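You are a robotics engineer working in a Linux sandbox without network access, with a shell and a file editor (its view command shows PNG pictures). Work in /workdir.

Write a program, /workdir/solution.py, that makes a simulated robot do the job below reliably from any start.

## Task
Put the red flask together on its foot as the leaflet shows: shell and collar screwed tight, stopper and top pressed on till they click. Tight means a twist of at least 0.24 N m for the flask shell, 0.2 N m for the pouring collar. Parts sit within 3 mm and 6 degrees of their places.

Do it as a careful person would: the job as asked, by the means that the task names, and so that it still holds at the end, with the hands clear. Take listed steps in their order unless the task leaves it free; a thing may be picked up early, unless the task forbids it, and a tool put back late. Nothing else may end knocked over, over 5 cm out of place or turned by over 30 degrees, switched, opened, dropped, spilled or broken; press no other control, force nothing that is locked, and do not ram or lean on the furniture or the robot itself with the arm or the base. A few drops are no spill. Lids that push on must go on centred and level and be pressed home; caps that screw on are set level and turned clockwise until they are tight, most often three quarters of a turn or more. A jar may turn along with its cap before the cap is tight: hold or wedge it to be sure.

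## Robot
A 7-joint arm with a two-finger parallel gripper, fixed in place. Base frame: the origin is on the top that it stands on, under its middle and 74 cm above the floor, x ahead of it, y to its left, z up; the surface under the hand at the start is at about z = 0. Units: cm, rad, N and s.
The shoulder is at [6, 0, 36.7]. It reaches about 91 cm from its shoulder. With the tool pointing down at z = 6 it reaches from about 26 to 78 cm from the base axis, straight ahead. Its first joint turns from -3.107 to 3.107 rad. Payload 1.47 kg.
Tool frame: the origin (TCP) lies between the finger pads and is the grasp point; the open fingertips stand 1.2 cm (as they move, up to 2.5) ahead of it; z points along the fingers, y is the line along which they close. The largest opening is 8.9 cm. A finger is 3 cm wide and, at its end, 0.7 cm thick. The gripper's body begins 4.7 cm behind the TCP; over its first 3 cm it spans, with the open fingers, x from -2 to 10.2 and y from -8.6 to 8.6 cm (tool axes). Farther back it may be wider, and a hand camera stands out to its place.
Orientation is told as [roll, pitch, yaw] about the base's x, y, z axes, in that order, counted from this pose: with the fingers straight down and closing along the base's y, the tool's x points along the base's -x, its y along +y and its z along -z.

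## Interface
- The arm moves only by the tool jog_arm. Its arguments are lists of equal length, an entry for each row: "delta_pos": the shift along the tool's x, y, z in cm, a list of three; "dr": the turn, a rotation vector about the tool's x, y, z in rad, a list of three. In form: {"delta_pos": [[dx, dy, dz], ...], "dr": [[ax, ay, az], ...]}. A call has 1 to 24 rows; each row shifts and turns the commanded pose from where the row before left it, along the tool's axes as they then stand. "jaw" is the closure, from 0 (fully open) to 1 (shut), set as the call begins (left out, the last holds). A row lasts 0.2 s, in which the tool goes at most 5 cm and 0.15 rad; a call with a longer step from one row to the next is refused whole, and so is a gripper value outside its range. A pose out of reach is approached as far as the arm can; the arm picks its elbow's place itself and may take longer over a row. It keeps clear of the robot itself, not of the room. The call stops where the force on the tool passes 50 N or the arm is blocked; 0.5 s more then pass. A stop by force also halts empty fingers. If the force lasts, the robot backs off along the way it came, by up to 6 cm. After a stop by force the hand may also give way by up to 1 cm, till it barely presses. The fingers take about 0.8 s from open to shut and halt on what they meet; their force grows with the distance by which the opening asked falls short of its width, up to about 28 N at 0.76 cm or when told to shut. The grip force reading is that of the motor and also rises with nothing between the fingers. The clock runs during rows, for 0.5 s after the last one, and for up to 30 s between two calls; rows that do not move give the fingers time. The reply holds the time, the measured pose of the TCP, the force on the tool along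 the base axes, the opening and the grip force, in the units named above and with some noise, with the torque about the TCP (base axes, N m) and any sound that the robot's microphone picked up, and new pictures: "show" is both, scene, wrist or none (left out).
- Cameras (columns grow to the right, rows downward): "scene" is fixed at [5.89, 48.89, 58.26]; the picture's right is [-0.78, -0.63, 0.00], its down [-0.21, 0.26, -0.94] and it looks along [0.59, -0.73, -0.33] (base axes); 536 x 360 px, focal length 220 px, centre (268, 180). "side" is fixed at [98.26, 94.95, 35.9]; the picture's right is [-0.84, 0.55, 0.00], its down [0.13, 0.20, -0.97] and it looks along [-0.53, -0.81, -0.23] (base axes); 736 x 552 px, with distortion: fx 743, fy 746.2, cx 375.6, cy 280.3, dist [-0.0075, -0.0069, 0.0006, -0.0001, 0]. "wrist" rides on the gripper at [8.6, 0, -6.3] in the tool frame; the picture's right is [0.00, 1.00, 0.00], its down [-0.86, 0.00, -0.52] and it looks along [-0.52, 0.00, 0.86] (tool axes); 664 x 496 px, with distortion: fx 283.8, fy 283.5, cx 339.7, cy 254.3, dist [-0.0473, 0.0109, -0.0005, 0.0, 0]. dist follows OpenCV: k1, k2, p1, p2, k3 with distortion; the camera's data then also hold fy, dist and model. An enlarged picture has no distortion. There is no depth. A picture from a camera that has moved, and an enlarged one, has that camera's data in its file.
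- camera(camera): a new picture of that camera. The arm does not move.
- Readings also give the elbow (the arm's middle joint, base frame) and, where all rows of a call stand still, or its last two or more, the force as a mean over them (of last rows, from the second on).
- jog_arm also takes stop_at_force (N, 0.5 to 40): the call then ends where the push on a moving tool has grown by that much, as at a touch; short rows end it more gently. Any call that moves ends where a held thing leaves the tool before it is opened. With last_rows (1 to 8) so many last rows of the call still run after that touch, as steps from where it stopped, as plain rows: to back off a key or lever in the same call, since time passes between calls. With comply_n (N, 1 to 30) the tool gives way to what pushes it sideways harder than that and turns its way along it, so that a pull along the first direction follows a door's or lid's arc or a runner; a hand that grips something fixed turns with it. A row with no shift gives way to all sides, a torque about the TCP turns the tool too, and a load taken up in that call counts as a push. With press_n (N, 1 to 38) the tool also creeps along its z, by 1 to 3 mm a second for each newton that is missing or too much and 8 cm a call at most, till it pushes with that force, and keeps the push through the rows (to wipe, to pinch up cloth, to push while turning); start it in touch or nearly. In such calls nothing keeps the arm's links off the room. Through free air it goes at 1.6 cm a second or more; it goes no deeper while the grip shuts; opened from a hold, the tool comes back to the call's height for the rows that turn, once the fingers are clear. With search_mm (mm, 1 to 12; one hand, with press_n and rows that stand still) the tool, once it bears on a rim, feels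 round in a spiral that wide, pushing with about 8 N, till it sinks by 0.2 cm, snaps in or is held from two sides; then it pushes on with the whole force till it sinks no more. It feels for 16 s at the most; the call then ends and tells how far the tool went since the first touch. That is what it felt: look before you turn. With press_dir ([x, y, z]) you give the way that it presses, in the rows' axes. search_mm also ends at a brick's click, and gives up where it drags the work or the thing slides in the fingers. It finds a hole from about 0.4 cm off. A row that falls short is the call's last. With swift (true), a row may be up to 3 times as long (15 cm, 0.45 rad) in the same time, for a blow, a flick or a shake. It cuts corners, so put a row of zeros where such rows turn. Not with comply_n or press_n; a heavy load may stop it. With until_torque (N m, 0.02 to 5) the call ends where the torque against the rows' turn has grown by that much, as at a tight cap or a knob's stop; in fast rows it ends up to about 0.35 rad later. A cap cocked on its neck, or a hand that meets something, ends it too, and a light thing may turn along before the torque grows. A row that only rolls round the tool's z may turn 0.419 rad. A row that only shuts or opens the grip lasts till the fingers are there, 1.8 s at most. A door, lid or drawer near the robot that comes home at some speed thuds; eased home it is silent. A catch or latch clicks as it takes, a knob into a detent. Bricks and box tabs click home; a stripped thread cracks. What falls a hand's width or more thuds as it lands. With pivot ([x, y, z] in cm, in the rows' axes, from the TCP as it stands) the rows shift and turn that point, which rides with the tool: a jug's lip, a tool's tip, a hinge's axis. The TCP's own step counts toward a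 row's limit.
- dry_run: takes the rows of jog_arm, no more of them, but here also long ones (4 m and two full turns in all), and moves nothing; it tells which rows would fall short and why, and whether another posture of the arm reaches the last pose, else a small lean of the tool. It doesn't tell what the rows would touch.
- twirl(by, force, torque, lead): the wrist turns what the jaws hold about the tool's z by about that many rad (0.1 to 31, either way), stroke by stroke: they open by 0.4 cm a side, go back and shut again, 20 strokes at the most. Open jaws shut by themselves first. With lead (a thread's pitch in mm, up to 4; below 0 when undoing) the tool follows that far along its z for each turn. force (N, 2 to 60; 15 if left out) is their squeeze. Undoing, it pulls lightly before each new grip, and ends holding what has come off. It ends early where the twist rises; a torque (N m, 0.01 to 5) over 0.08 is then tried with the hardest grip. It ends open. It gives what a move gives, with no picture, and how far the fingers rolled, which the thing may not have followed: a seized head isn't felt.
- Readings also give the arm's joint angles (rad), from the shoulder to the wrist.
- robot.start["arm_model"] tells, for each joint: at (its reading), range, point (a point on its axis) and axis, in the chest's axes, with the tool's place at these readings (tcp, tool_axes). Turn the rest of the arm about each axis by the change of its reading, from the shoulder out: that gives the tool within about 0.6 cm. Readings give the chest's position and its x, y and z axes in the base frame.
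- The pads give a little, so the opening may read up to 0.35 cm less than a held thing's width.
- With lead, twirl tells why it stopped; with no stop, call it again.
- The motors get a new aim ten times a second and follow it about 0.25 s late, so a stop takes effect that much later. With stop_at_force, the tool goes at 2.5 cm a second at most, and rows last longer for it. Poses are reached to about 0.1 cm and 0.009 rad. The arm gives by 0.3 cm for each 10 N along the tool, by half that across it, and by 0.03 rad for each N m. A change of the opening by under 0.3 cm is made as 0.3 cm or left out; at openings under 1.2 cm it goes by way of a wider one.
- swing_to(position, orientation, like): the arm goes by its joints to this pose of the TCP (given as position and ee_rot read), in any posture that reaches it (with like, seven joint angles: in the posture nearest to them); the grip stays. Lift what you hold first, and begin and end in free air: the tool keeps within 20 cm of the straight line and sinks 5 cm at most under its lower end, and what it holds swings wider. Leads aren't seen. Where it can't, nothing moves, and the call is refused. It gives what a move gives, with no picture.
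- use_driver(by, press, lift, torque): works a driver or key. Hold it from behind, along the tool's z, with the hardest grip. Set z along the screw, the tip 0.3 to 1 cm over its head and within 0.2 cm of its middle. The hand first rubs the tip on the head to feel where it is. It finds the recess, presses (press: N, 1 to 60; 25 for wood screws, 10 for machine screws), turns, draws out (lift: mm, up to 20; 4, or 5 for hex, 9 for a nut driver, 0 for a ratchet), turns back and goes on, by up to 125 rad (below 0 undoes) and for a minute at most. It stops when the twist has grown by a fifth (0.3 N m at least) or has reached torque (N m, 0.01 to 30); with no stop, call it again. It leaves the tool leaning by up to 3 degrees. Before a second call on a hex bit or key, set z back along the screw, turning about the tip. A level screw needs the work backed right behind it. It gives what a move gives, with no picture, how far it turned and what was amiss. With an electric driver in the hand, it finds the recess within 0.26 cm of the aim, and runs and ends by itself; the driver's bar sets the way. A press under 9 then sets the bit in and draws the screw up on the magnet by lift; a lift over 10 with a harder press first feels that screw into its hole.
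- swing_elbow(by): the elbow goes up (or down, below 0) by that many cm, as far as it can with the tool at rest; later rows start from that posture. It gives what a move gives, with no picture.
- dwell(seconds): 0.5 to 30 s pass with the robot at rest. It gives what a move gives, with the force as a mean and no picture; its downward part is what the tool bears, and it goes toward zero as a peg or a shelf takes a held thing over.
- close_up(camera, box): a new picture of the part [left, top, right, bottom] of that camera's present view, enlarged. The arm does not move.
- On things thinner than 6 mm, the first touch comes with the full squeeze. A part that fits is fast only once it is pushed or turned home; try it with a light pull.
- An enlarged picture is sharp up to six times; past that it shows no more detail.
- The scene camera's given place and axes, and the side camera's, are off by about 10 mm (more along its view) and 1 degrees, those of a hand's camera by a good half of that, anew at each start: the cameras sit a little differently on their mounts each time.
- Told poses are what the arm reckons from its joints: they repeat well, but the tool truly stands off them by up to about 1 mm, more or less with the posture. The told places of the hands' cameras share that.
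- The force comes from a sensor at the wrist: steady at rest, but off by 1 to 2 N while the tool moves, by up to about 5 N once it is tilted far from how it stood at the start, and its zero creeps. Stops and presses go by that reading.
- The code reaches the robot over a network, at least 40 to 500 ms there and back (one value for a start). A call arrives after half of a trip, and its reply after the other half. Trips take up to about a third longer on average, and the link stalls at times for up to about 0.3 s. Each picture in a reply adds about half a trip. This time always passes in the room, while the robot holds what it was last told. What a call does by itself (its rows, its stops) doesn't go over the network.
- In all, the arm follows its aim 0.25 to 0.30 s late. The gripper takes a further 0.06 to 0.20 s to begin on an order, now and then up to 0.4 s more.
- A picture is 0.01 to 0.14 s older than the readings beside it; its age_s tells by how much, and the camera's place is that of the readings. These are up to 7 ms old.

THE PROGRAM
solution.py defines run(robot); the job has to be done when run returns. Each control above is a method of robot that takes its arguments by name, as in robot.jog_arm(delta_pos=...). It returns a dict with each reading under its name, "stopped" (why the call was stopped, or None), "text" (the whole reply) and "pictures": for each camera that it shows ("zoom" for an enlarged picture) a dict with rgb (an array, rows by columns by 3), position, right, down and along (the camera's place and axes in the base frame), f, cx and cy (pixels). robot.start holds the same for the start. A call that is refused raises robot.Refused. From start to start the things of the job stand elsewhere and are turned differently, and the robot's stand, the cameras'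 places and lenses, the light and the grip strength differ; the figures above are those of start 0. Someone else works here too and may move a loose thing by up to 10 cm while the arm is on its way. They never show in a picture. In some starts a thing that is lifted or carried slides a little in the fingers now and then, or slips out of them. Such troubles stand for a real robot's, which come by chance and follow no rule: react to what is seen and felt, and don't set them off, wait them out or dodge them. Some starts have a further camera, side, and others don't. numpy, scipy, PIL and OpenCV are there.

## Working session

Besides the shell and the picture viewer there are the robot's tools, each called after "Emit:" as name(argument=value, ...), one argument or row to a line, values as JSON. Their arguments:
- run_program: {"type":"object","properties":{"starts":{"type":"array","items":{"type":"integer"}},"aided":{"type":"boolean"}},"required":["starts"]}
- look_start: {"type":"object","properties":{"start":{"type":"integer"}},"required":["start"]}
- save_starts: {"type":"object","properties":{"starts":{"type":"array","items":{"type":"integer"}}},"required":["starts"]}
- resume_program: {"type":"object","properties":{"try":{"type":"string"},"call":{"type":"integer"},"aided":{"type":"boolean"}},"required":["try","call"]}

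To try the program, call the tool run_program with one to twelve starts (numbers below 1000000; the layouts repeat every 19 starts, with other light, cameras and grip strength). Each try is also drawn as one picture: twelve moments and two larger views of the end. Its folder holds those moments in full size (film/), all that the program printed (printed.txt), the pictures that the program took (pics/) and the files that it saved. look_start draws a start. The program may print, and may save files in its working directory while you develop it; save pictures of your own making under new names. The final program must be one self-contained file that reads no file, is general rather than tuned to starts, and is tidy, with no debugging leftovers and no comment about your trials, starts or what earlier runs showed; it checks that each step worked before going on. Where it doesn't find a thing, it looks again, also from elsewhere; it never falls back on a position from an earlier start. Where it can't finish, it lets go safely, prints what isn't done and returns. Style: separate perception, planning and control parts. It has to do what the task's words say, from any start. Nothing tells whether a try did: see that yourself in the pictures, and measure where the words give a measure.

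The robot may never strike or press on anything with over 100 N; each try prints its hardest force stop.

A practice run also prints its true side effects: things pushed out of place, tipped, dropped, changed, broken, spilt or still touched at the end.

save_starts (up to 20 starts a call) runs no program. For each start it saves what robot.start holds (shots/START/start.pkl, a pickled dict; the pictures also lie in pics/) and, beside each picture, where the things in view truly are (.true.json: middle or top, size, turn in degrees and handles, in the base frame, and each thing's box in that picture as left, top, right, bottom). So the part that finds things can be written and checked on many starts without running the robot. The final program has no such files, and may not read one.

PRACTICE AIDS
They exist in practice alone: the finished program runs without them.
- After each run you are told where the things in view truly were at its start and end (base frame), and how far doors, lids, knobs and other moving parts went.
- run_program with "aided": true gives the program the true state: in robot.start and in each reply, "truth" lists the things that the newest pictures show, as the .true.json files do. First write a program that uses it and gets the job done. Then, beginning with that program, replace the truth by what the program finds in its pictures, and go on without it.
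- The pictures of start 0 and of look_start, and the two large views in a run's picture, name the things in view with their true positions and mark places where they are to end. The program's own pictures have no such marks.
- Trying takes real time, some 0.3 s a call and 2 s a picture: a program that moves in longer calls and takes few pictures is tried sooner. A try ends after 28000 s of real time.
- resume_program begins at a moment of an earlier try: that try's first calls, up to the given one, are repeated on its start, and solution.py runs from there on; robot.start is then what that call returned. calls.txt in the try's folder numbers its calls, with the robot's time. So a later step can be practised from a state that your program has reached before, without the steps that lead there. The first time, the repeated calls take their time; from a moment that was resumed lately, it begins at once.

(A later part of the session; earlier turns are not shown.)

```bash
cd /workdir && ls && wc -l src/*.py && cat dev/build.sh && cat src/a_head.py src/b_shapes.py src/b_shapes2.py
```

```text
dev
pics
runs
shots
solution.py
src
start0
   49 src/a_head.py
  117 src/b_shapes.py
   65 src/b_shapes2.py
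  390 src/c_perception.py
  264 src/d_planning.py
  184 src/e_control.py
  552 src/f_job.py
 1621 total
#!/bin/bash
# build.sh [dev|final]
cd /workdir && cat src/*.py > dev/lib.py
[ "$1" = dev ] && cat dev/lib.py dev/hooks.py > solution.py
[ "$1" = final ] && cp dev/lib.py solution.py
python3 -m py_compile dev/lib.py
"""Assemble the red flask on its foot: cushion, liner, seal, shell, collar, stopper, top.

The file has four parts: the shapes of the things, perception (finding and measuring them with
the wrist camera), planning (grasps and paths) and control (arm motions and the job's steps).
Units are cm, rad, N and N m; places are in the robot's base frame.
"""
from collections import Counter
from contextlib import suppress
from copy import copy
from dataclasses import dataclass, field
from functools import cached_property

import cv2
import numpy as np
from scipy import ndimage
from scipy.optimize import least_squares
from scipy.spatial import ConvexHull
from scipy.spatial.transform import Rotation

X, Y, Z = np.eye(3)


def unit(v):
    return v / np.maximum(np.linalg.norm(v, axis=-1, keepdims=True), 1e-9)


def turn(rotvec):
    return Rotation.from_rotvec(rotvec).as_matrix()


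def angle_between(a, b):
    return float(np.arccos(np.clip(unit(a) @ unit(b), -1, 1)))


def wrap(angle):
    return (angle + np.pi) % (2 * np.pi) - np.pi


def heading(angle):
    return np.array([np.cos(angle), np.sin(angle), 0.0])


def level_gap(a, b):
    return float(np.hypot(a[0] - b[0], a[1] - b[1]))


def at_height(point, z):
    return np.array([point[0], point[1], z], float)


# ======================================================================================
# Shapes
# ======================================================================================

@dataclass(frozen=True)
class Pose:
    """Where a turned part is: the middle of its underside, and its axis from there to its top."""
    base: np.ndarray
    axis: np.ndarray = field(default_factory=Z.copy)

    def at(self, height):
        return self.base + height * self.axis

    def moved(self, shift, rotation=np.eye(3), pivot=np.zeros(3)):
        return Pose(pivot + rotation @ (self.base - pivot) + shift, rotation @ self.axis)

    @property
    def tilt(self):
        return angle_between(self.axis, Z)


class Lathe:
    """A turned part. The outline is its half section as (radius, height), counter-clockwise."""
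    CELL = 0.02

    def __init__(self, name, outline, rings):
        self.name = name
        self.outline = np.array(outline, float)
        self.rings = np.array(rings, float)
        self.radius, self.height = self.outline.max(0)
        self.squash = np.zeros((3, 3))
        sides = np.diff(self.outline, axis=0)
        self.bends = [(corner, sides[k:k + 2]) for k, corner in enumerate(outline[1:-1])
                      if corner not in rings and sides[k:k + 2, 1].max() > 0]
        corners = np.round(self.outline / self.CELL).astype(np.int32) + [0, 2]
        solid = np.zeros(corners.max(0)[::-1] + 3, np.uint8)
        cv2.fillPoly(solid, [corners], 1)
        self.solid = cv2.erode(solid, np.ones((5, 5), np.uint8)) > 0

    def squeezed(self, direction, width):
        """The same part, pressed oval to this width along a direction."""
        oval = copy(self)
        oval.squash = np.outer(direction, direction) * max(1 - width / 2 / self.radius, 0)
        return oval

    def hull(self, pose, margin=0.0):
        """Points round both ends of the part, a margin outside it."""
        first = unit(np.cross(pose.axis, [0.3, 0.5, 0.1]))
        a = np.arange(16)[:, None] * np.pi / 8
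        rim = (self.radius + margin) * (np.cos(a) * first + np.sin(a) * np.cross(pose.axis, first))
        return np.concatenate([pose.at(0) + rim, pose.at(self.height) + rim])

    def rests(self):
        """The poses in which the part lies still on a flat top, with its middle over the origin."""
        heights, radii = np.nonzero(self.solid)
        centroid = np.array([0, (np.average(heights, weights=radii) - 2) * self.CELL])
        corners = np.vstack([self.outline, self.outline * [-1, 1]])
        corners = corners[ConvexHull(corners).vertices]
        for a, b in zip(corners, np.roll(corners, -1, axis=0)):
            across, up = side = unit(b - a)
            length = (b - a) @ side
            if up >= 0 and length > 0.5 and -0.15 < (centroid - a) @ side < length + 0.15:
                yield Pose(np.array([-up * self.height / 2, 0, a @ [up, -across]]), np.array([up, 0, across]))

    def contains(self, pose, points):
        offset = points - pose.base
        z = offset @ pose.axis
        r = np.sqrt(np.maximum(np.einsum('...i,...i', offset, offset) - z * z, 0))
        rows, columns = self.solid.shape
        return self.solid[np.clip(z / self.CELL + 2.5, 0, rows - 1).astype(int),
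                          np.minimum(r / self.CELL + 0.5, columns - 1).astype(int)]

    def hides(self, pose, points, eye):
        """Which of the points this part covers, seen from the eye."""
        reach = np.hypot(self.radius, self.height / 2)
        rays = unit(eye - points)
        nearest = np.einsum('ni,ni->n', pose.at(self.height / 2) - points, rays)
        steps = np.maximum(nearest[:, None] + np.arange(-reach, reach, 0.09), 0)
        return self.contains(pose, points[:, None] + steps[..., None] * rays[:, None]).any(1)

    def edges(self, pose, eye, spacing):
        """Points on the rings and side contours that the eye sees, and the edge's way at each."""
        eye_z = (eye - pose.base) @ pose.axis
        outward = eye - pose.at(eye_z) + 1e-6 * np.array([0.3, 0.5, 0.7])
        eye_r = np.linalg.norm(outward)
        side = unit(np.cross(pose.axis, outward))
        frame = np.array([np.cross(side, pose.axis), side, pose.axis])
        points, ways = [], []

        def ring(r, z, shown=lambda cosine: cosine > -2):
            count = max(12, int(2 * np.pi * r / spacing))
            a = (np.arange(count) + 0.5) * 2 * np.pi / count
            a = a[shown(np.cos(a))]
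            points.append(np.stack([r * np.cos(a), r * np.sin(a), np.full(len(a), z)], 1))
            ways.append(np.stack([-np.sin(a), np.cos(a), np.zeros(len(a))], 1))

        for r, z in self.rings:
            ring(r, z)
        for (r, z), slopes in self.bends:
            ring(r, z, lambda cosine: np.logical_xor(
                *[dz * (eye_r * cosine - r) > dr * (eye_z - z) for dr, dz in slopes]))
        for (r0, z0), (r1, z1) in zip(self.outline, self.outline[1:]):
            count = int(np.hypot(r1 - r0, z1 - z0) / spacing + 0.3)
            if z1 - z0 < 0.05 or count == 0:
                continue
            cosine = (r0 + (r1 - r0) / (z1 - z0) * (eye_z - z0)) / eye_r
            if abs(cosine) >= 1:
                continue
            for sine in np.sqrt(1 - cosine ** 2) * np.array([1, -1]):
                a, b = np.array([[r0 * cosine, r0 * sine, z0], [r1 * cosine, r1 * sine, z1]])
                points.append(a + np.outer((np.arange(count) + 0.5) / count, b - a))
                ways.append(np.tile(unit(b - a), (count, 1)))
        points, ways = pose.base + np.concatenate(points) @ frame, np.concatenate(ways) @ frame
        seen = ~self.hides(pose, points, eye)
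        return (points - (points - pose.base) @ self.squash)[seen], ways[seen]


FOOT = Lathe('foot',
             [(0, 0), (4.05, 0), (4.05, 0.8), (3.37, 1.0), (3.37, 2.07), (3.25, 2.2), (3.04, 2.2),
              (3.04, 0.5), (2.7, 0.5), (2.7, 1.1), (2.5, 1.1), (2.35, 0.95), (2.35, 0.5), (0, 0.5)],
             [(3.37, 2.07), (3.25, 2.2), (3.04, 2.2), (2.7, 1.1), (2.5, 1.1), (2.35, 0.95),
              (2.35, 0.5)])
CUSHION = Lathe('cushion',
                [(0, 0), (2.2, 0), (2.29, 0.1), (2.29, 1.8), (2.1, 1.8), (1.94, 1.65), (1.94, 0.5),
                 (0, 0.5)],
                [(2.29, 0.1), (2.29, 1.8), (2.1, 1.8), (1.94, 1.65), (1.94, 0.5)])
LINER = Lathe('liner',
              [(0, 0), (1.77, 0), (1.85, 1.5), (2.37, 1.5), (2.66, 2.1), (2.79, 2.8), (2.79, 10.3),
               (2.61, 11.3), (2.15, 12.2), (1.7, 12.2), (1.7, 13.55), (1.55, 13.7), (1.3, 13.7),
               (1.3, 9), (0, 9)],
              [(1.77, 0), (2.15, 12.2), (1.7, 13.55), (1.55, 13.7), (1.3, 13.7)])
SEAL = Lathe('seal',
             [(1.75, 0.1), (1.85, 0), (2.25, 0), (2.25, 0.6), (1.85, 0.6), (1.75, 0.5)],
             [(1.75, 0.1), (2.25, 0), (2.25, 0.6), (1.85, 0.6)])
SHELL = Lathe('shell',
              [(3.4, 0), (3.67, 0), (3.67, 10.8), (2.68, 13.2), (2.14, 13.2), (2.14, 14.69),
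               (2.04, 14.8), (1.76, 14.8), (1.76, 12.8), (3.4, 10.4)],
              [(3.67, 0), (3.67, 10.8), (2.68, 13.2), (2.14, 14.69), (2.04, 14.8), (1.76, 14.8)]
              + [(3.69, z) for z in (2.3, 4.8, 8.85, 9.2)])
COLLAR = Lathe('collar',
               [(2.2, 0), (3.0, 0), (3.0, 0.4), (2.55, 0.4), (2.55, 1.9), (2.45, 2.0), (1.9, 2.0),
                (1.9, 2.6), (1.55, 2.6), (1.35, 2.4), (1.35, 1.6), (2.2, 1.6)],
               [(3.0, 0), (3.0, 0.4), (2.55, 1.9), (2.45, 2.0), (1.9, 2.0), (1.9, 2.6), (1.55, 2.6),
                (1.35, 2.4)])
STOPPER = Lathe('stopper',
                [(0, 0), (1.1, 0), (1.29, 0.2), (1.29, 2.0), (1.7, 2.0), (1.7, 3.4), (1.5, 3.6),
                 (0, 3.6)],
                [(1.29, 0.2), (1.7, 2.0), (1.7, 3.4), (1.5, 3.6)])
TOP = Lathe('top',
            [(2.7, 0), (2.96, 0), (2.96, 4.6), (2.76, 4.8), (0, 4.8), (0, 4.5), (2.7, 4.5)],
            [(2.7, 0), (2.96, 0), (2.96, 4.6), (2.76, 4.8), (2.7, 4.5)])
RUBBER, SCREWED, LATCHED = (CUSHION, SEAL), (SHELL, COLLAR), (STOPPER, TOP)

BOARD_HALF_LENGTH, BOARD_HALF_WIDTH, BOARD_THICKNESS = 34.0, 14.0, 2.4
FOOT_FLOOR = CUSHION_FLOOR = 0.5
PEG_LUG_HEIGHT = 1.0


@dataclass(frozen=True)
class Handling:
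    """How a part is held and where it goes. Heights on the flask count from the foot's underside."""
    width: float   # of the part, where the fingers take it
    tips: float    # height of the fingertips over its underside
    give: float    # how much narrower than the part the fingers are asked to close
    onto: Lathe    # the part that centres it
    rest: float    # highest that its underside lies when it has been set on properly
    seat: float    # height of its underside when it is home


# In the order of the leaflet's steps.
HANDLING = {
    CUSHION: Handling(width=4.58, tips=0.95, give=0.28, onto=FOOT, rest=1.0, seat=0.5),
    LINER: Handling(width=5.58, tips=7.8, give=0.58, onto=CUSHION, rest=1.3, seat=1.0),
    SEAL: Handling(width=4.5, tips=-0.6, give=0.09, onto=LINER, rest=14.9, seat=13.2),
    SHELL: Handling(width=4.28, tips=13.35, give=9.0, onto=FOOT, rest=2.15, seat=1.0),
    COLLAR: Handling(width=5.1, tips=0.7, give=9.0, onto=SHELL, rest=15.4, seat=14.2),
    STOPPER: Handling(width=3.4, tips=1.95, give=9.0, onto=COLLAR, rest=15.4, seat=14.9),
    TOP: Handling(width=5.92, tips=1.8, give=9.0, onto=STOPPER, rest=15.2, seat=14.7),
}
TWIST = {SHELL: 0.36, COLLAR: 0.31}   # half as much again as the task calls tight
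```

```bash
cd /workdir && cat src/d_planning.py src/e_control.py
```

```text
# ======================================================================================
# Planning
# ======================================================================================

TOOL_DOWN = np.diag([-1.0, 1.0, -1.0])
SHOULDER = np.array([6.0, 0.0, 36.7])
WRIST_LIMIT = 2.9
LEAN_RANGE = (-0.55, 1.12)   # how far the hand can lean near the board: camera down, camera up
FALLEN = 0.6                 # a part that is tilted more has to be stood up first


def tool_at(yaw, lean=0.0):
    """The tool's axes with the fingers down and the camera looking towards heading(yaw)."""
    return turn(yaw * Z) @ TOOL_DOWN @ turn(lean * Y)


def swing_between(a, b):
    """The rotation vector of the shortest turn from one direction to another."""
    return unit(np.cross(a, b)) * angle_between(a, b)


def lean_and_yaw(tool):
    lean = swing_between(-Z, tool[:, 2])
    camera_side = turn(-lean) @ tool[:, 0]
    return lean, np.arctan2(-camera_side[1], -camera_side[0])


def bearing(point):
    return np.arctan2(point[1] - SHOULDER[1], point[0] - SHOULDER[0])


def wrist_angle(tcp, tool):
    """About where the last joint stands at a pose, with the elbow up."""
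    return wrap(bearing(tcp) - np.pi - lean_and_yaw(tool)[1])


def hand_points(opening):
    """Points over the fingers, knuckles, body, camera and wrist, in the tool's axes."""
    half, tip = opening / 2, finger_reach(opening)
    boxes = [((-1.5, 1.5), (half, half + 0.8), (tip - 1.5, tip)),
             ((-1.5, 1.5), (half, half + 1.6), (tip - 4.5, tip - 2.0)),
             ((-2.0, 2.0), (half, half + 4.2), (-9.0, tip - 4.7)),
             ((-3.8, 3.8), (0.0, 6.2), (-16.0, -6.5)),
             ((-6.0, -3.8), (0.0, 2.8), (-14.0, -8.5)),
             ((6.5, 11.0), (0.0, 2.6), (-9.0, -4.7)),
             ((-5.5, 5.5), (0.0, 5.5), (-26.0, -17.0))]
    points = np.concatenate([
        np.stack(np.meshgrid(*[np.linspace(a, b, int((b - a) / 2.2) + 2) for a, b in box]), -1)
        .reshape(-1, 3) for box in boxes])
    return np.concatenate([points, points * [1, -1, 1]])


class Bench:
    """What is known to be where: the board, its fittings, the loose parts and the flask so far."""

    def __init__(self):
        self.flask, self.loose = {}, {}
        self.lost = []        # parts that have to be looked for
        self.fell = set()     # parts that may no longer stand upright
        self.peg = None       # where the seal is kept
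        self.back = self.along = self.yaw = None

    def set_board(self, foot, back):
        self.flask, self.loose = {FOOT: foot}, {}
        self.back, self.along, self.yaw = back, np.cross(Z, back), np.arctan2(back[1], back[0])

    @property
    def middle(self):
        return self.flask[FOOT].base

    @property
    def flask_top(self):
        return max(pose.at(shape.height)[2] for shape, pose in self.flask.items())

    def others(self, shape):
        return [item for item in {**self.flask, **self.loose}.items() if item[0] is not shape]

    def note(self, shape, where=None, pose=None):
        """Note that a part is now among the loose ones or on the flask, or else in the hand."""
        self.flask.pop(shape, None)
        self.loose.pop(shape, None)
        self.lost = [other for other in self.lost if other is not shape]
        if where is not None:
            where[shape] = pose

    def lose(self, shape):
        self.note(shape)
        self.lost.append(shape)

    def home(self, shape, height=None):
        """A part's upright pose on the flask: in its seat, or at a height over the foot's underside."""
        handling = HANDLING[shape]
        centre = self.flask[handling.onto].at(handling.onto.height)
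        return Pose(at_height(centre, self.middle[2] + (handling.seat if height is None else height)))

    def is_set_on(self, shape):
        """Whether a part rests on the flask so that it can be fastened."""
        pose, rest = self.flask[shape], self.home(shape, HANDLING[shape].rest)
        leeway = 0.4 if shape in RUBBER else 0.12
        return (level_gap(pose.at(shape.height / 2), rest.base) < 0.25 + leeway
                and pose.tilt < leeway and pose.base[2] < rest.base[2] + leeway)

    def is_home(self, shape):
        pose, home = self.flask[shape], self.home(shape)
        tolerance = 0.3 if shape in SCREWED + LATCHED else 0.2
        return (abs(pose.base[2] - home.base[2]) < tolerance and pose.tilt < 0.07
                and level_gap(pose.base, home.base) < 0.35)

    def on_board(self, points, margin=0.0):
        offset = points - self.middle
        return ((np.abs(offset @ self.along) < BOARD_HALF_LENGTH + margin)
                & (np.abs(offset @ self.back) < BOARD_HALF_WIDTH + margin))

    def ground(self, points):
        """Height of the board or table under points. The leaflet may lean anywhere behind."""
        behind = (points - self.middle) @ self.back - BOARD_HALF_WIDTH
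        return np.maximum(self.middle[2] - BOARD_THICKNESS * ~self.on_board(points, 0.5),
                          np.minimum(1.5 * behind, 27.0))

    def obstacles(self, points, ignored=()):
        """For each thing on the board: the points' level distance from it, and its top."""
        rounds = [(self.middle, self.middle, 5.8, self.middle[2] + 1.0)]
        if self.peg is not None:
            rounds.append((self.peg, self.peg, 1.9, self.middle[2] + 1.3))
        for shape, pose in self.others(None):
            if shape not in ignored:
                rounds.append((pose.base, pose.at(shape.height), shape.radius,
                               shape.hull(pose)[:, 2].max()))
        for a, b, radius, top in rounds:
            offset, length = (points - a)[:, :2], (b - a)[:2]
            along = np.clip(offset @ length / max(length @ length, 1e-6), 0, 1)
            yield np.linalg.norm(offset - np.outer(along, length), axis=1) - radius, top

    def headroom(self, points, margin):
        """How far the points can sink before one meets something within a level margin of it."""
        floor = self.ground(points)
        for shape in self.lost:
            floor = np.maximum(floor, self.middle[2] + shape.height)
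        for distance, top in self.obstacles(points):
            floor = np.maximum(floor, np.where(distance < margin, top, -np.inf))
        return (points[:, 2] - floor).min()

    def elbow_room(self, points, ignored=()):
        """The least level distance from the points to a thing as high as they are, up to 2.5."""
        room = 2.5 if (points[:, 2] > self.ground(points) - 0.05).all() else -2.5
        for distance, top in self.obstacles(points, ignored):
            room = distance[points[:, 2] < top + 0.15].min(initial=room)
        return room

    def free_spots(self):
        """The places on the board, in easy reach, that are farthest from everything, best first."""
        spots = np.array([self.middle + u * self.along + v * self.back
                          for u in range(-27, 28, 3) for v in range(-9, 4, 3)])
        room = np.min([distance - 0.3 * min(top - self.middle[2], 15)
                       for distance, top in self.obstacles(spots)], axis=0)
        reach = np.linalg.norm((spots - SHOULDER)[:, :2], axis=1)
        return spots[np.argsort(0.5 * np.maximum(np.abs(reach - 47) - 8, 0) - np.minimum(room, 10))[:20]]

    def resting_poses(self, shape, on_side):
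        """The ways in which a loose part may lie, on its side or on end, on the board or the table."""
        if on_side:
            count = int(np.pi * max(shape.height / 0.9, 6))
            rests = [rest.moved(0, turn(2 * np.pi * k / count * Z))
                     for rest in shape.rests() if rest.axis[0] > 0.1 for k in range(count)]
        elif shape is SEAL:
            rests = [Pose(PEG_LUG_HEIGHT * Z), Pose(0 * Z)]
        else:
            rests = [Pose(0 * Z)] + [Pose(shape.height * Z, -Z)] * (shape in self.fell)
        drops = (0, BOARD_THICKNESS) if shape in self.fell else (0,)
        return [rest.moved(self.middle - drop * Z) for rest in rests for drop in drops]

    def settled(self, shape, pose):
        """The resting pose on the board or the table that is nearest to a pose."""
        rest = min(shape.rests(), key=lambda rest: abs(rest.tilt - pose.tilt))
        middle = pose.at(shape.height / 2)
        ground = self.middle[2] - (0 if self.on_board(middle) else BOARD_THICKNESS)
        return rest.moved(at_height(middle, ground), turn(np.arctan2(pose.axis[1], pose.axis[0]) * Z))

    def may_lie(self, shape, pose):
        """Whether a loose part would have ground under it at a pose, and room."""
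        middle = pose.at(shape.height / 2)
        below_board = shape.hull(pose)[:, 2].min() < self.middle[2] - 1.5
        return (below_board != self.on_board(middle)
                and all(level_gap(middle, place.at(other.height / 2)) > other.radius + 1
                        for other, place in self.others(shape)))


def opening_for(width):
    return min(width + 2.0, 8.9)


def clear_of_ground(bench, tcp, tool, width):
    """A grasp, raised as far as the closed fingers need to stay off the ground."""
    corners = tcp + np.array([[x, 0, finger_reach(width)] for x in (-1.5, 1.5)]) @ tool.T
    return tcp + max((bench.ground(corners) + 0.12 - corners[:, 2]).max(), 0) * Z, tool


def top_grasp(bench, shape, pose, yaw):
    """The TCP and the tool's axes that take a part from its upper end."""
    width, tips = HANDLING[shape].width, HANDLING[shape].tips
    if shape is SEAL and shape in bench.flask:
        tips = -0.1   # the liner's shoulder lies just below
    tool = turn(swing_between(Z, pose.axis)) @ tool_at(yaw)
    return clear_of_ground(bench, pose.at(tips + finger_reach(width)), tool, width)


def leaning_grasp(bench, shape, pose, yaw):
    """The TCP and the tool's axes that take a fallen part across its girth, camera down."""
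    tool, width = tool_at(yaw, LEAN_RANGE[0]), 2 * shape.radius
    height = shape.height / 2 if pose.axis[2] < -0.9 else max(0.6 * shape.height, min(shape.height, 2.7))
    return clear_of_ground(bench, pose.at(height) - (finger_reach(width) - 0.9) * tool[:, 2], tool, width)


def best_yaw(bench, tcp_and_tool, opening, ignored, liked):
    """The yaw near the liked one that leaves the hand most room."""
    options = []
    for yaw in liked + np.arange(-8, 8) * np.pi / 8:
        tcp, tool = tcp_and_tool(yaw)
        if abs(wrist_angle(tcp, tool)) < WRIST_LIMIT:
            room = bench.elbow_room(tcp + hand_points(opening) @ tool.T, ignored)
            options.append((room - 0.4 * abs(yaw - liked), wrap(yaw)))
    return max(options)[1]


def landing(bench, shape, pose, opening, lean):
    """The TCP and the tool's axes that rest a held part, at pose in the tool, on a free spot."""
    body = np.vstack([hand_points(opening), shape.hull(pose)])
    liked = bench.yaw + (np.pi if lean > 0.3 else 0)
    options = []
    for rank, spot in enumerate(bench.free_spots()):
        for aside in (0, -0.4, 0.4, -0.8, 0.8):
            tool = tool_at(liked + aside, lean)
            points = body @ tool.T
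            tcp = at_height(spot - tool @ pose.at(shape.height / 2), spot[2] - points[:, 2].min())
            if abs(wrist_angle(tcp, tool)) < WRIST_LIMIT:
                options.append((bench.elbow_room(tcp + points) - 0.04 * rank - 0.4 * abs(aside), tcp, tool))
    return max(options, key=lambda option: option[0])[1:]


def route(bench, start, goal, wrist, body, lowest, stride):
    """Waypoints from one (tcp, tool) to another, no higher than the things between them ask.

    body holds the points that travel, in the tool's axes; wrist is the last joint's angle.
    """
    (from_lean, from_yaw), (to_lean, to_yaw) = lean_and_yaw(start[1]), lean_and_yaw(goal[1])
    unturned = wrist + wrap(bearing(goal[0]) - bearing(start[0]))
    spin = min(wrap(to_yaw - from_yaw) + np.array([0, -2, 2]) * np.pi,
               key=lambda a: abs(a) + 100 * max(abs(unturned - a) - WRIST_LIMIT, 0))
    count = int(max(level_gap(start[0], goal[0]) / stride,
                    (abs(spin) + np.linalg.norm(to_lean - from_lean)) / 0.135)) + 1
    stations = [(start[0] + (goal[0] - start[0]) * f,
                 turn(from_lean + (to_lean - from_lean) * f) @ tool_at(from_yaw + spin * f))
                for f in np.linspace(0, 1, count + 1)]
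    needed = np.array([tcp[2] + 1.4 - bench.headroom(tcp + body @ tool.T, 1.3 + stride / 2)
                       for tcp, tool in stations])
    legs = np.maximum(np.maximum(needed[1:], needed[:-1]), lowest)
    legs = np.minimum(np.maximum.accumulate(np.maximum(legs, start[0][2])),
                      np.maximum.accumulate(np.maximum(legs, goal[0][2])[::-1])[::-1])
    waypoints = []
    for height, before, after in zip(legs, stations, stations[1:]):
        waypoints += [(at_height(tcp, height), tool) for tcp, tool in (before, after)]
    return waypoints + [goal]


# ======================================================================================
# Control
# ======================================================================================

LOOKOUTS = [np.array(place, float) for place in ((46, 5, 36), (40, 28, 36), (40, -22, 36), (60, 0, 34))]
TRAVEL_HEIGHT = 23.0


class Mishap(Exception):
    """A step went wrong in a way that another try may mend."""


class Stuck(Exception):
    """The job cannot go on."""


class Arm:
    """Moves the arm and the fingers, and keeps the newest readings."""
    WIDEST = 8.9

    def __init__(self, robot, bench):
        self.robot, self.bench, self.clicks = robot, bench, 0
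        self.held = None   # the part in the fingers, and its pose in the tool's axes
        self._read(robot.start)
        self._aim_here()

    def _read(self, reply):
        self.tcp = np.array(reply['position'], float)
        self.tool = Rotation.from_euler('xyz', reply['ee_rot']).as_matrix() @ TOOL_DOWN
        self.force = np.array(reply.get('mean force', reply['ft_force']), float)
        self.twist = reply['wrist_torque'][2]
        self.opening, self.joints = reply['width'], reply['joint angles']
        self.clicks += any(sound in str(reply.get('heard')) for sound in ('snap', 'click'))
        return reply

    def _order(self, control, **arguments):
        try:
            return self._read(control(**arguments))
        except self.robot.Refused as refusal:
            self._aim_here()
            raise Mishap(f'the robot refused a move ({refusal})') from refusal

    def _aim_here(self):
        self.aim_tcp, self.aim_tool = self.tcp, self.tool

    def _jog(self, poses, **options):
        """Run one row to each pose. Returns why the arm stopped early, or None."""
        for first in range(0, len(poses), 24):
            origin, shifts, turns = self.aim_tcp, [], []
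            for tcp, tool in poses[first:first + 24]:
                shifts.append((self.aim_tool.T @ (tcp - self.aim_tcp)).tolist())
                turns.append(Rotation.from_matrix(self.aim_tool.T @ tool).as_rotvec().tolist())
                self.aim_tcp, self.aim_tool = tcp, tool
            reply = self._order(self.robot.jog_arm, delta_pos=shifts, dr=turns, **options)
            stopped = reply['stopped']
            if stopped and "row's line" in reply['text']:
                line = unit(self.aim_tcp - origin)
                self.aim_tcp = origin + line * ((self.tcp - origin) @ line)
            elif stopped or 'press_n' in options:
                self._aim_here()
            if stopped and 'left the tool' in stopped and self.held:
                self.bench.fell.add(self.held[0])
                self.held = None
                raise Mishap('it slipped out of the fingers')
            if stopped:
                return stopped
        return None

    def _rows(self, waypoints, stride):
        rows, tcp, tool = [], self.aim_tcp, self.aim_tool
        for goal, goal_tool in waypoints:
            spin = Rotation.from_matrix(tool.T @ goal_tool).as_rotvec()
            count = int(max(np.linalg.norm(goal - tcp) / stride, np.linalg.norm(spin) / 0.14) + 0.99)
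            rows += [(tcp + (goal - tcp) * k / count, tool @ turn(spin * k / count))
                     for k in range(1, count + 1)]
            tcp, tool = rows[-1] if rows else (tcp, tool)
        return rows

    @property
    def yaw(self):
        return lean_and_yaw(self.aim_tool)[1]

    # ---- through free air

    def follow(self, waypoints, stride=4.0):
        """Pass through the waypoints, by at most stride in a row."""
        stopped = self._jog(self._rows(waypoints, stride))
        if stopped and 'left the tool' in stopped:
            stopped = self._jog(self._rows(waypoints[-1:], stride))
        if stopped or np.linalg.norm(self.tcp - self.aim_tcp) > 1.0:
            self._aim_here()
            raise Mishap(f'the arm did not get there ({stopped or "out of reach"})')

    def move(self, tcp, tool=None, stride=4.0):
        self.follow([(tcp, self.aim_tool if tool is None else tool)], stride)

    def rise(self, by, stride=2.0):
        self.move(self.aim_tcp + by * Z, stride=stride)

    def move_exactly(self, tcp, tool):
        """Move, and take out what the arm stands off its aim."""
        self.move(tcp, tool, stride=1.5)
        if np.linalg.norm(self.tcp - tcp) > 0.08 or np.abs(self.tool - tool).max() > 0.012:
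            self._aim_here()
            self.move(tcp, tool)

    def travel(self, tcp, tool):
        """Go over the things on the bench: well above them if empty, low and slowly if not."""
        body, lowest, stride = hand_points(self.opening), TRAVEL_HEIGHT, 4.0
        if self.held:
            shape, pose = self.held
            body, lowest, stride = np.vstack([body, shape.hull(pose), pose.base]), 0.0, 2.0
        self.follow(route(self.bench, (self.aim_tcp, self.aim_tool), (tcp, tool), self.joints[6],
                          body, lowest, stride), stride + 0.05)

    def roomy_tool(self, tcp, aside=0.0):
        """Upright tool axes that leave the hand room at a place, facing the back if they can."""
        return tool_at(best_yaw(self.bench, lambda yaw: (tcp, tool_at(yaw)), self.opening, (),
                                self.bench.yaw + aside))

    def hover(self, tcp, aside=0.0):
        self.travel(tcp, self.roomy_tool(tcp, aside))

    @property
    def twisted(self):
        """Whether the elbow has swung aside, where joints come near their limits."""
        return max(abs(self.joints[2]), abs(self.joints[4])) > 0.9

    def untwist(self):
        """Go to a high pose in free air, and take the elbow-up posture there."""
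        tcp = LOOKOUTS[0]
        yaw = bearing(tcp) - 0.9
        wrist = wrist_angle(tcp, tool_at(yaw))
        with suppress(Mishap):
            self.move(at_height(self.tcp, tcp[2]))
            self.move(tcp, tool_at(self.yaw))
            self.roll(wrist + 0.3 - self.joints[6])
        self._order(self.robot.swing_to, position=tcp.tolist(), orientation=[0, 0, float(yaw)],
                    like=[bearing(tcp), -0.2, 0, 2.2, 0, 1.2, wrist])
        self.aim_tcp, self.aim_tool = tcp, tool_at(yaw)

    # ---- in touch

    def feel(self, tcp, force=3.0, stride=0.5):
        """Move until something is touched. Returns whether that happened."""
        return self._jog(self._rows([(tcp, self.aim_tool)], stride), stop_at_force=force) is not None

    def push(self, shift, spin=0.0):
        """One small step in contact, with a roll about the fingers."""
        self._jog([(self.aim_tcp + shift, self.aim_tool @ turn(spin * Z))])

    def roll(self, angle, rate=0.4, **options):
        count = int(abs(angle) / rate) + 1
        self._jog([(self.aim_tcp, self.aim_tool @ turn(angle * k / count * Z))
                   for k in range(1, count + 1)], **options)

    def twirl(self, angle, torque):
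        """Screw or unscrew what is between the fingers. Returns whether the twist stopped it."""
        reply = self._order(self.robot.twirl, by=angle, force=25, torque=torque,
                            lead=3.0 if angle > 0 else -3.0)
        self._aim_here()
        return 'twist' in (reply['stopped'] or '')

    def wait(self):
        self._order(self.robot.dwell, seconds=0.5)

    # ---- the fingers

    def open_to(self, opening):
        closure = float(np.clip(1 - opening / self.WIDEST, 0, 1))
        self._order(self.robot.jog_arm, delta_pos=[[0, 0, 0]], dr=[[0, 0, 0]], jaw=closure)

    def hold(self, shape, pose):
        """Note that a part, at this pose in the room, is in the fingers."""
        self.held = shape, pose.moved(-self.tool.T @ self.tcp, self.tool.T)

    def held_pose(self):
        return self.held[1].moved(self.tcp, self.tool)

    def release(self, by=1.5):
        self.held = None
        self.open_to(self.opening + by)
```

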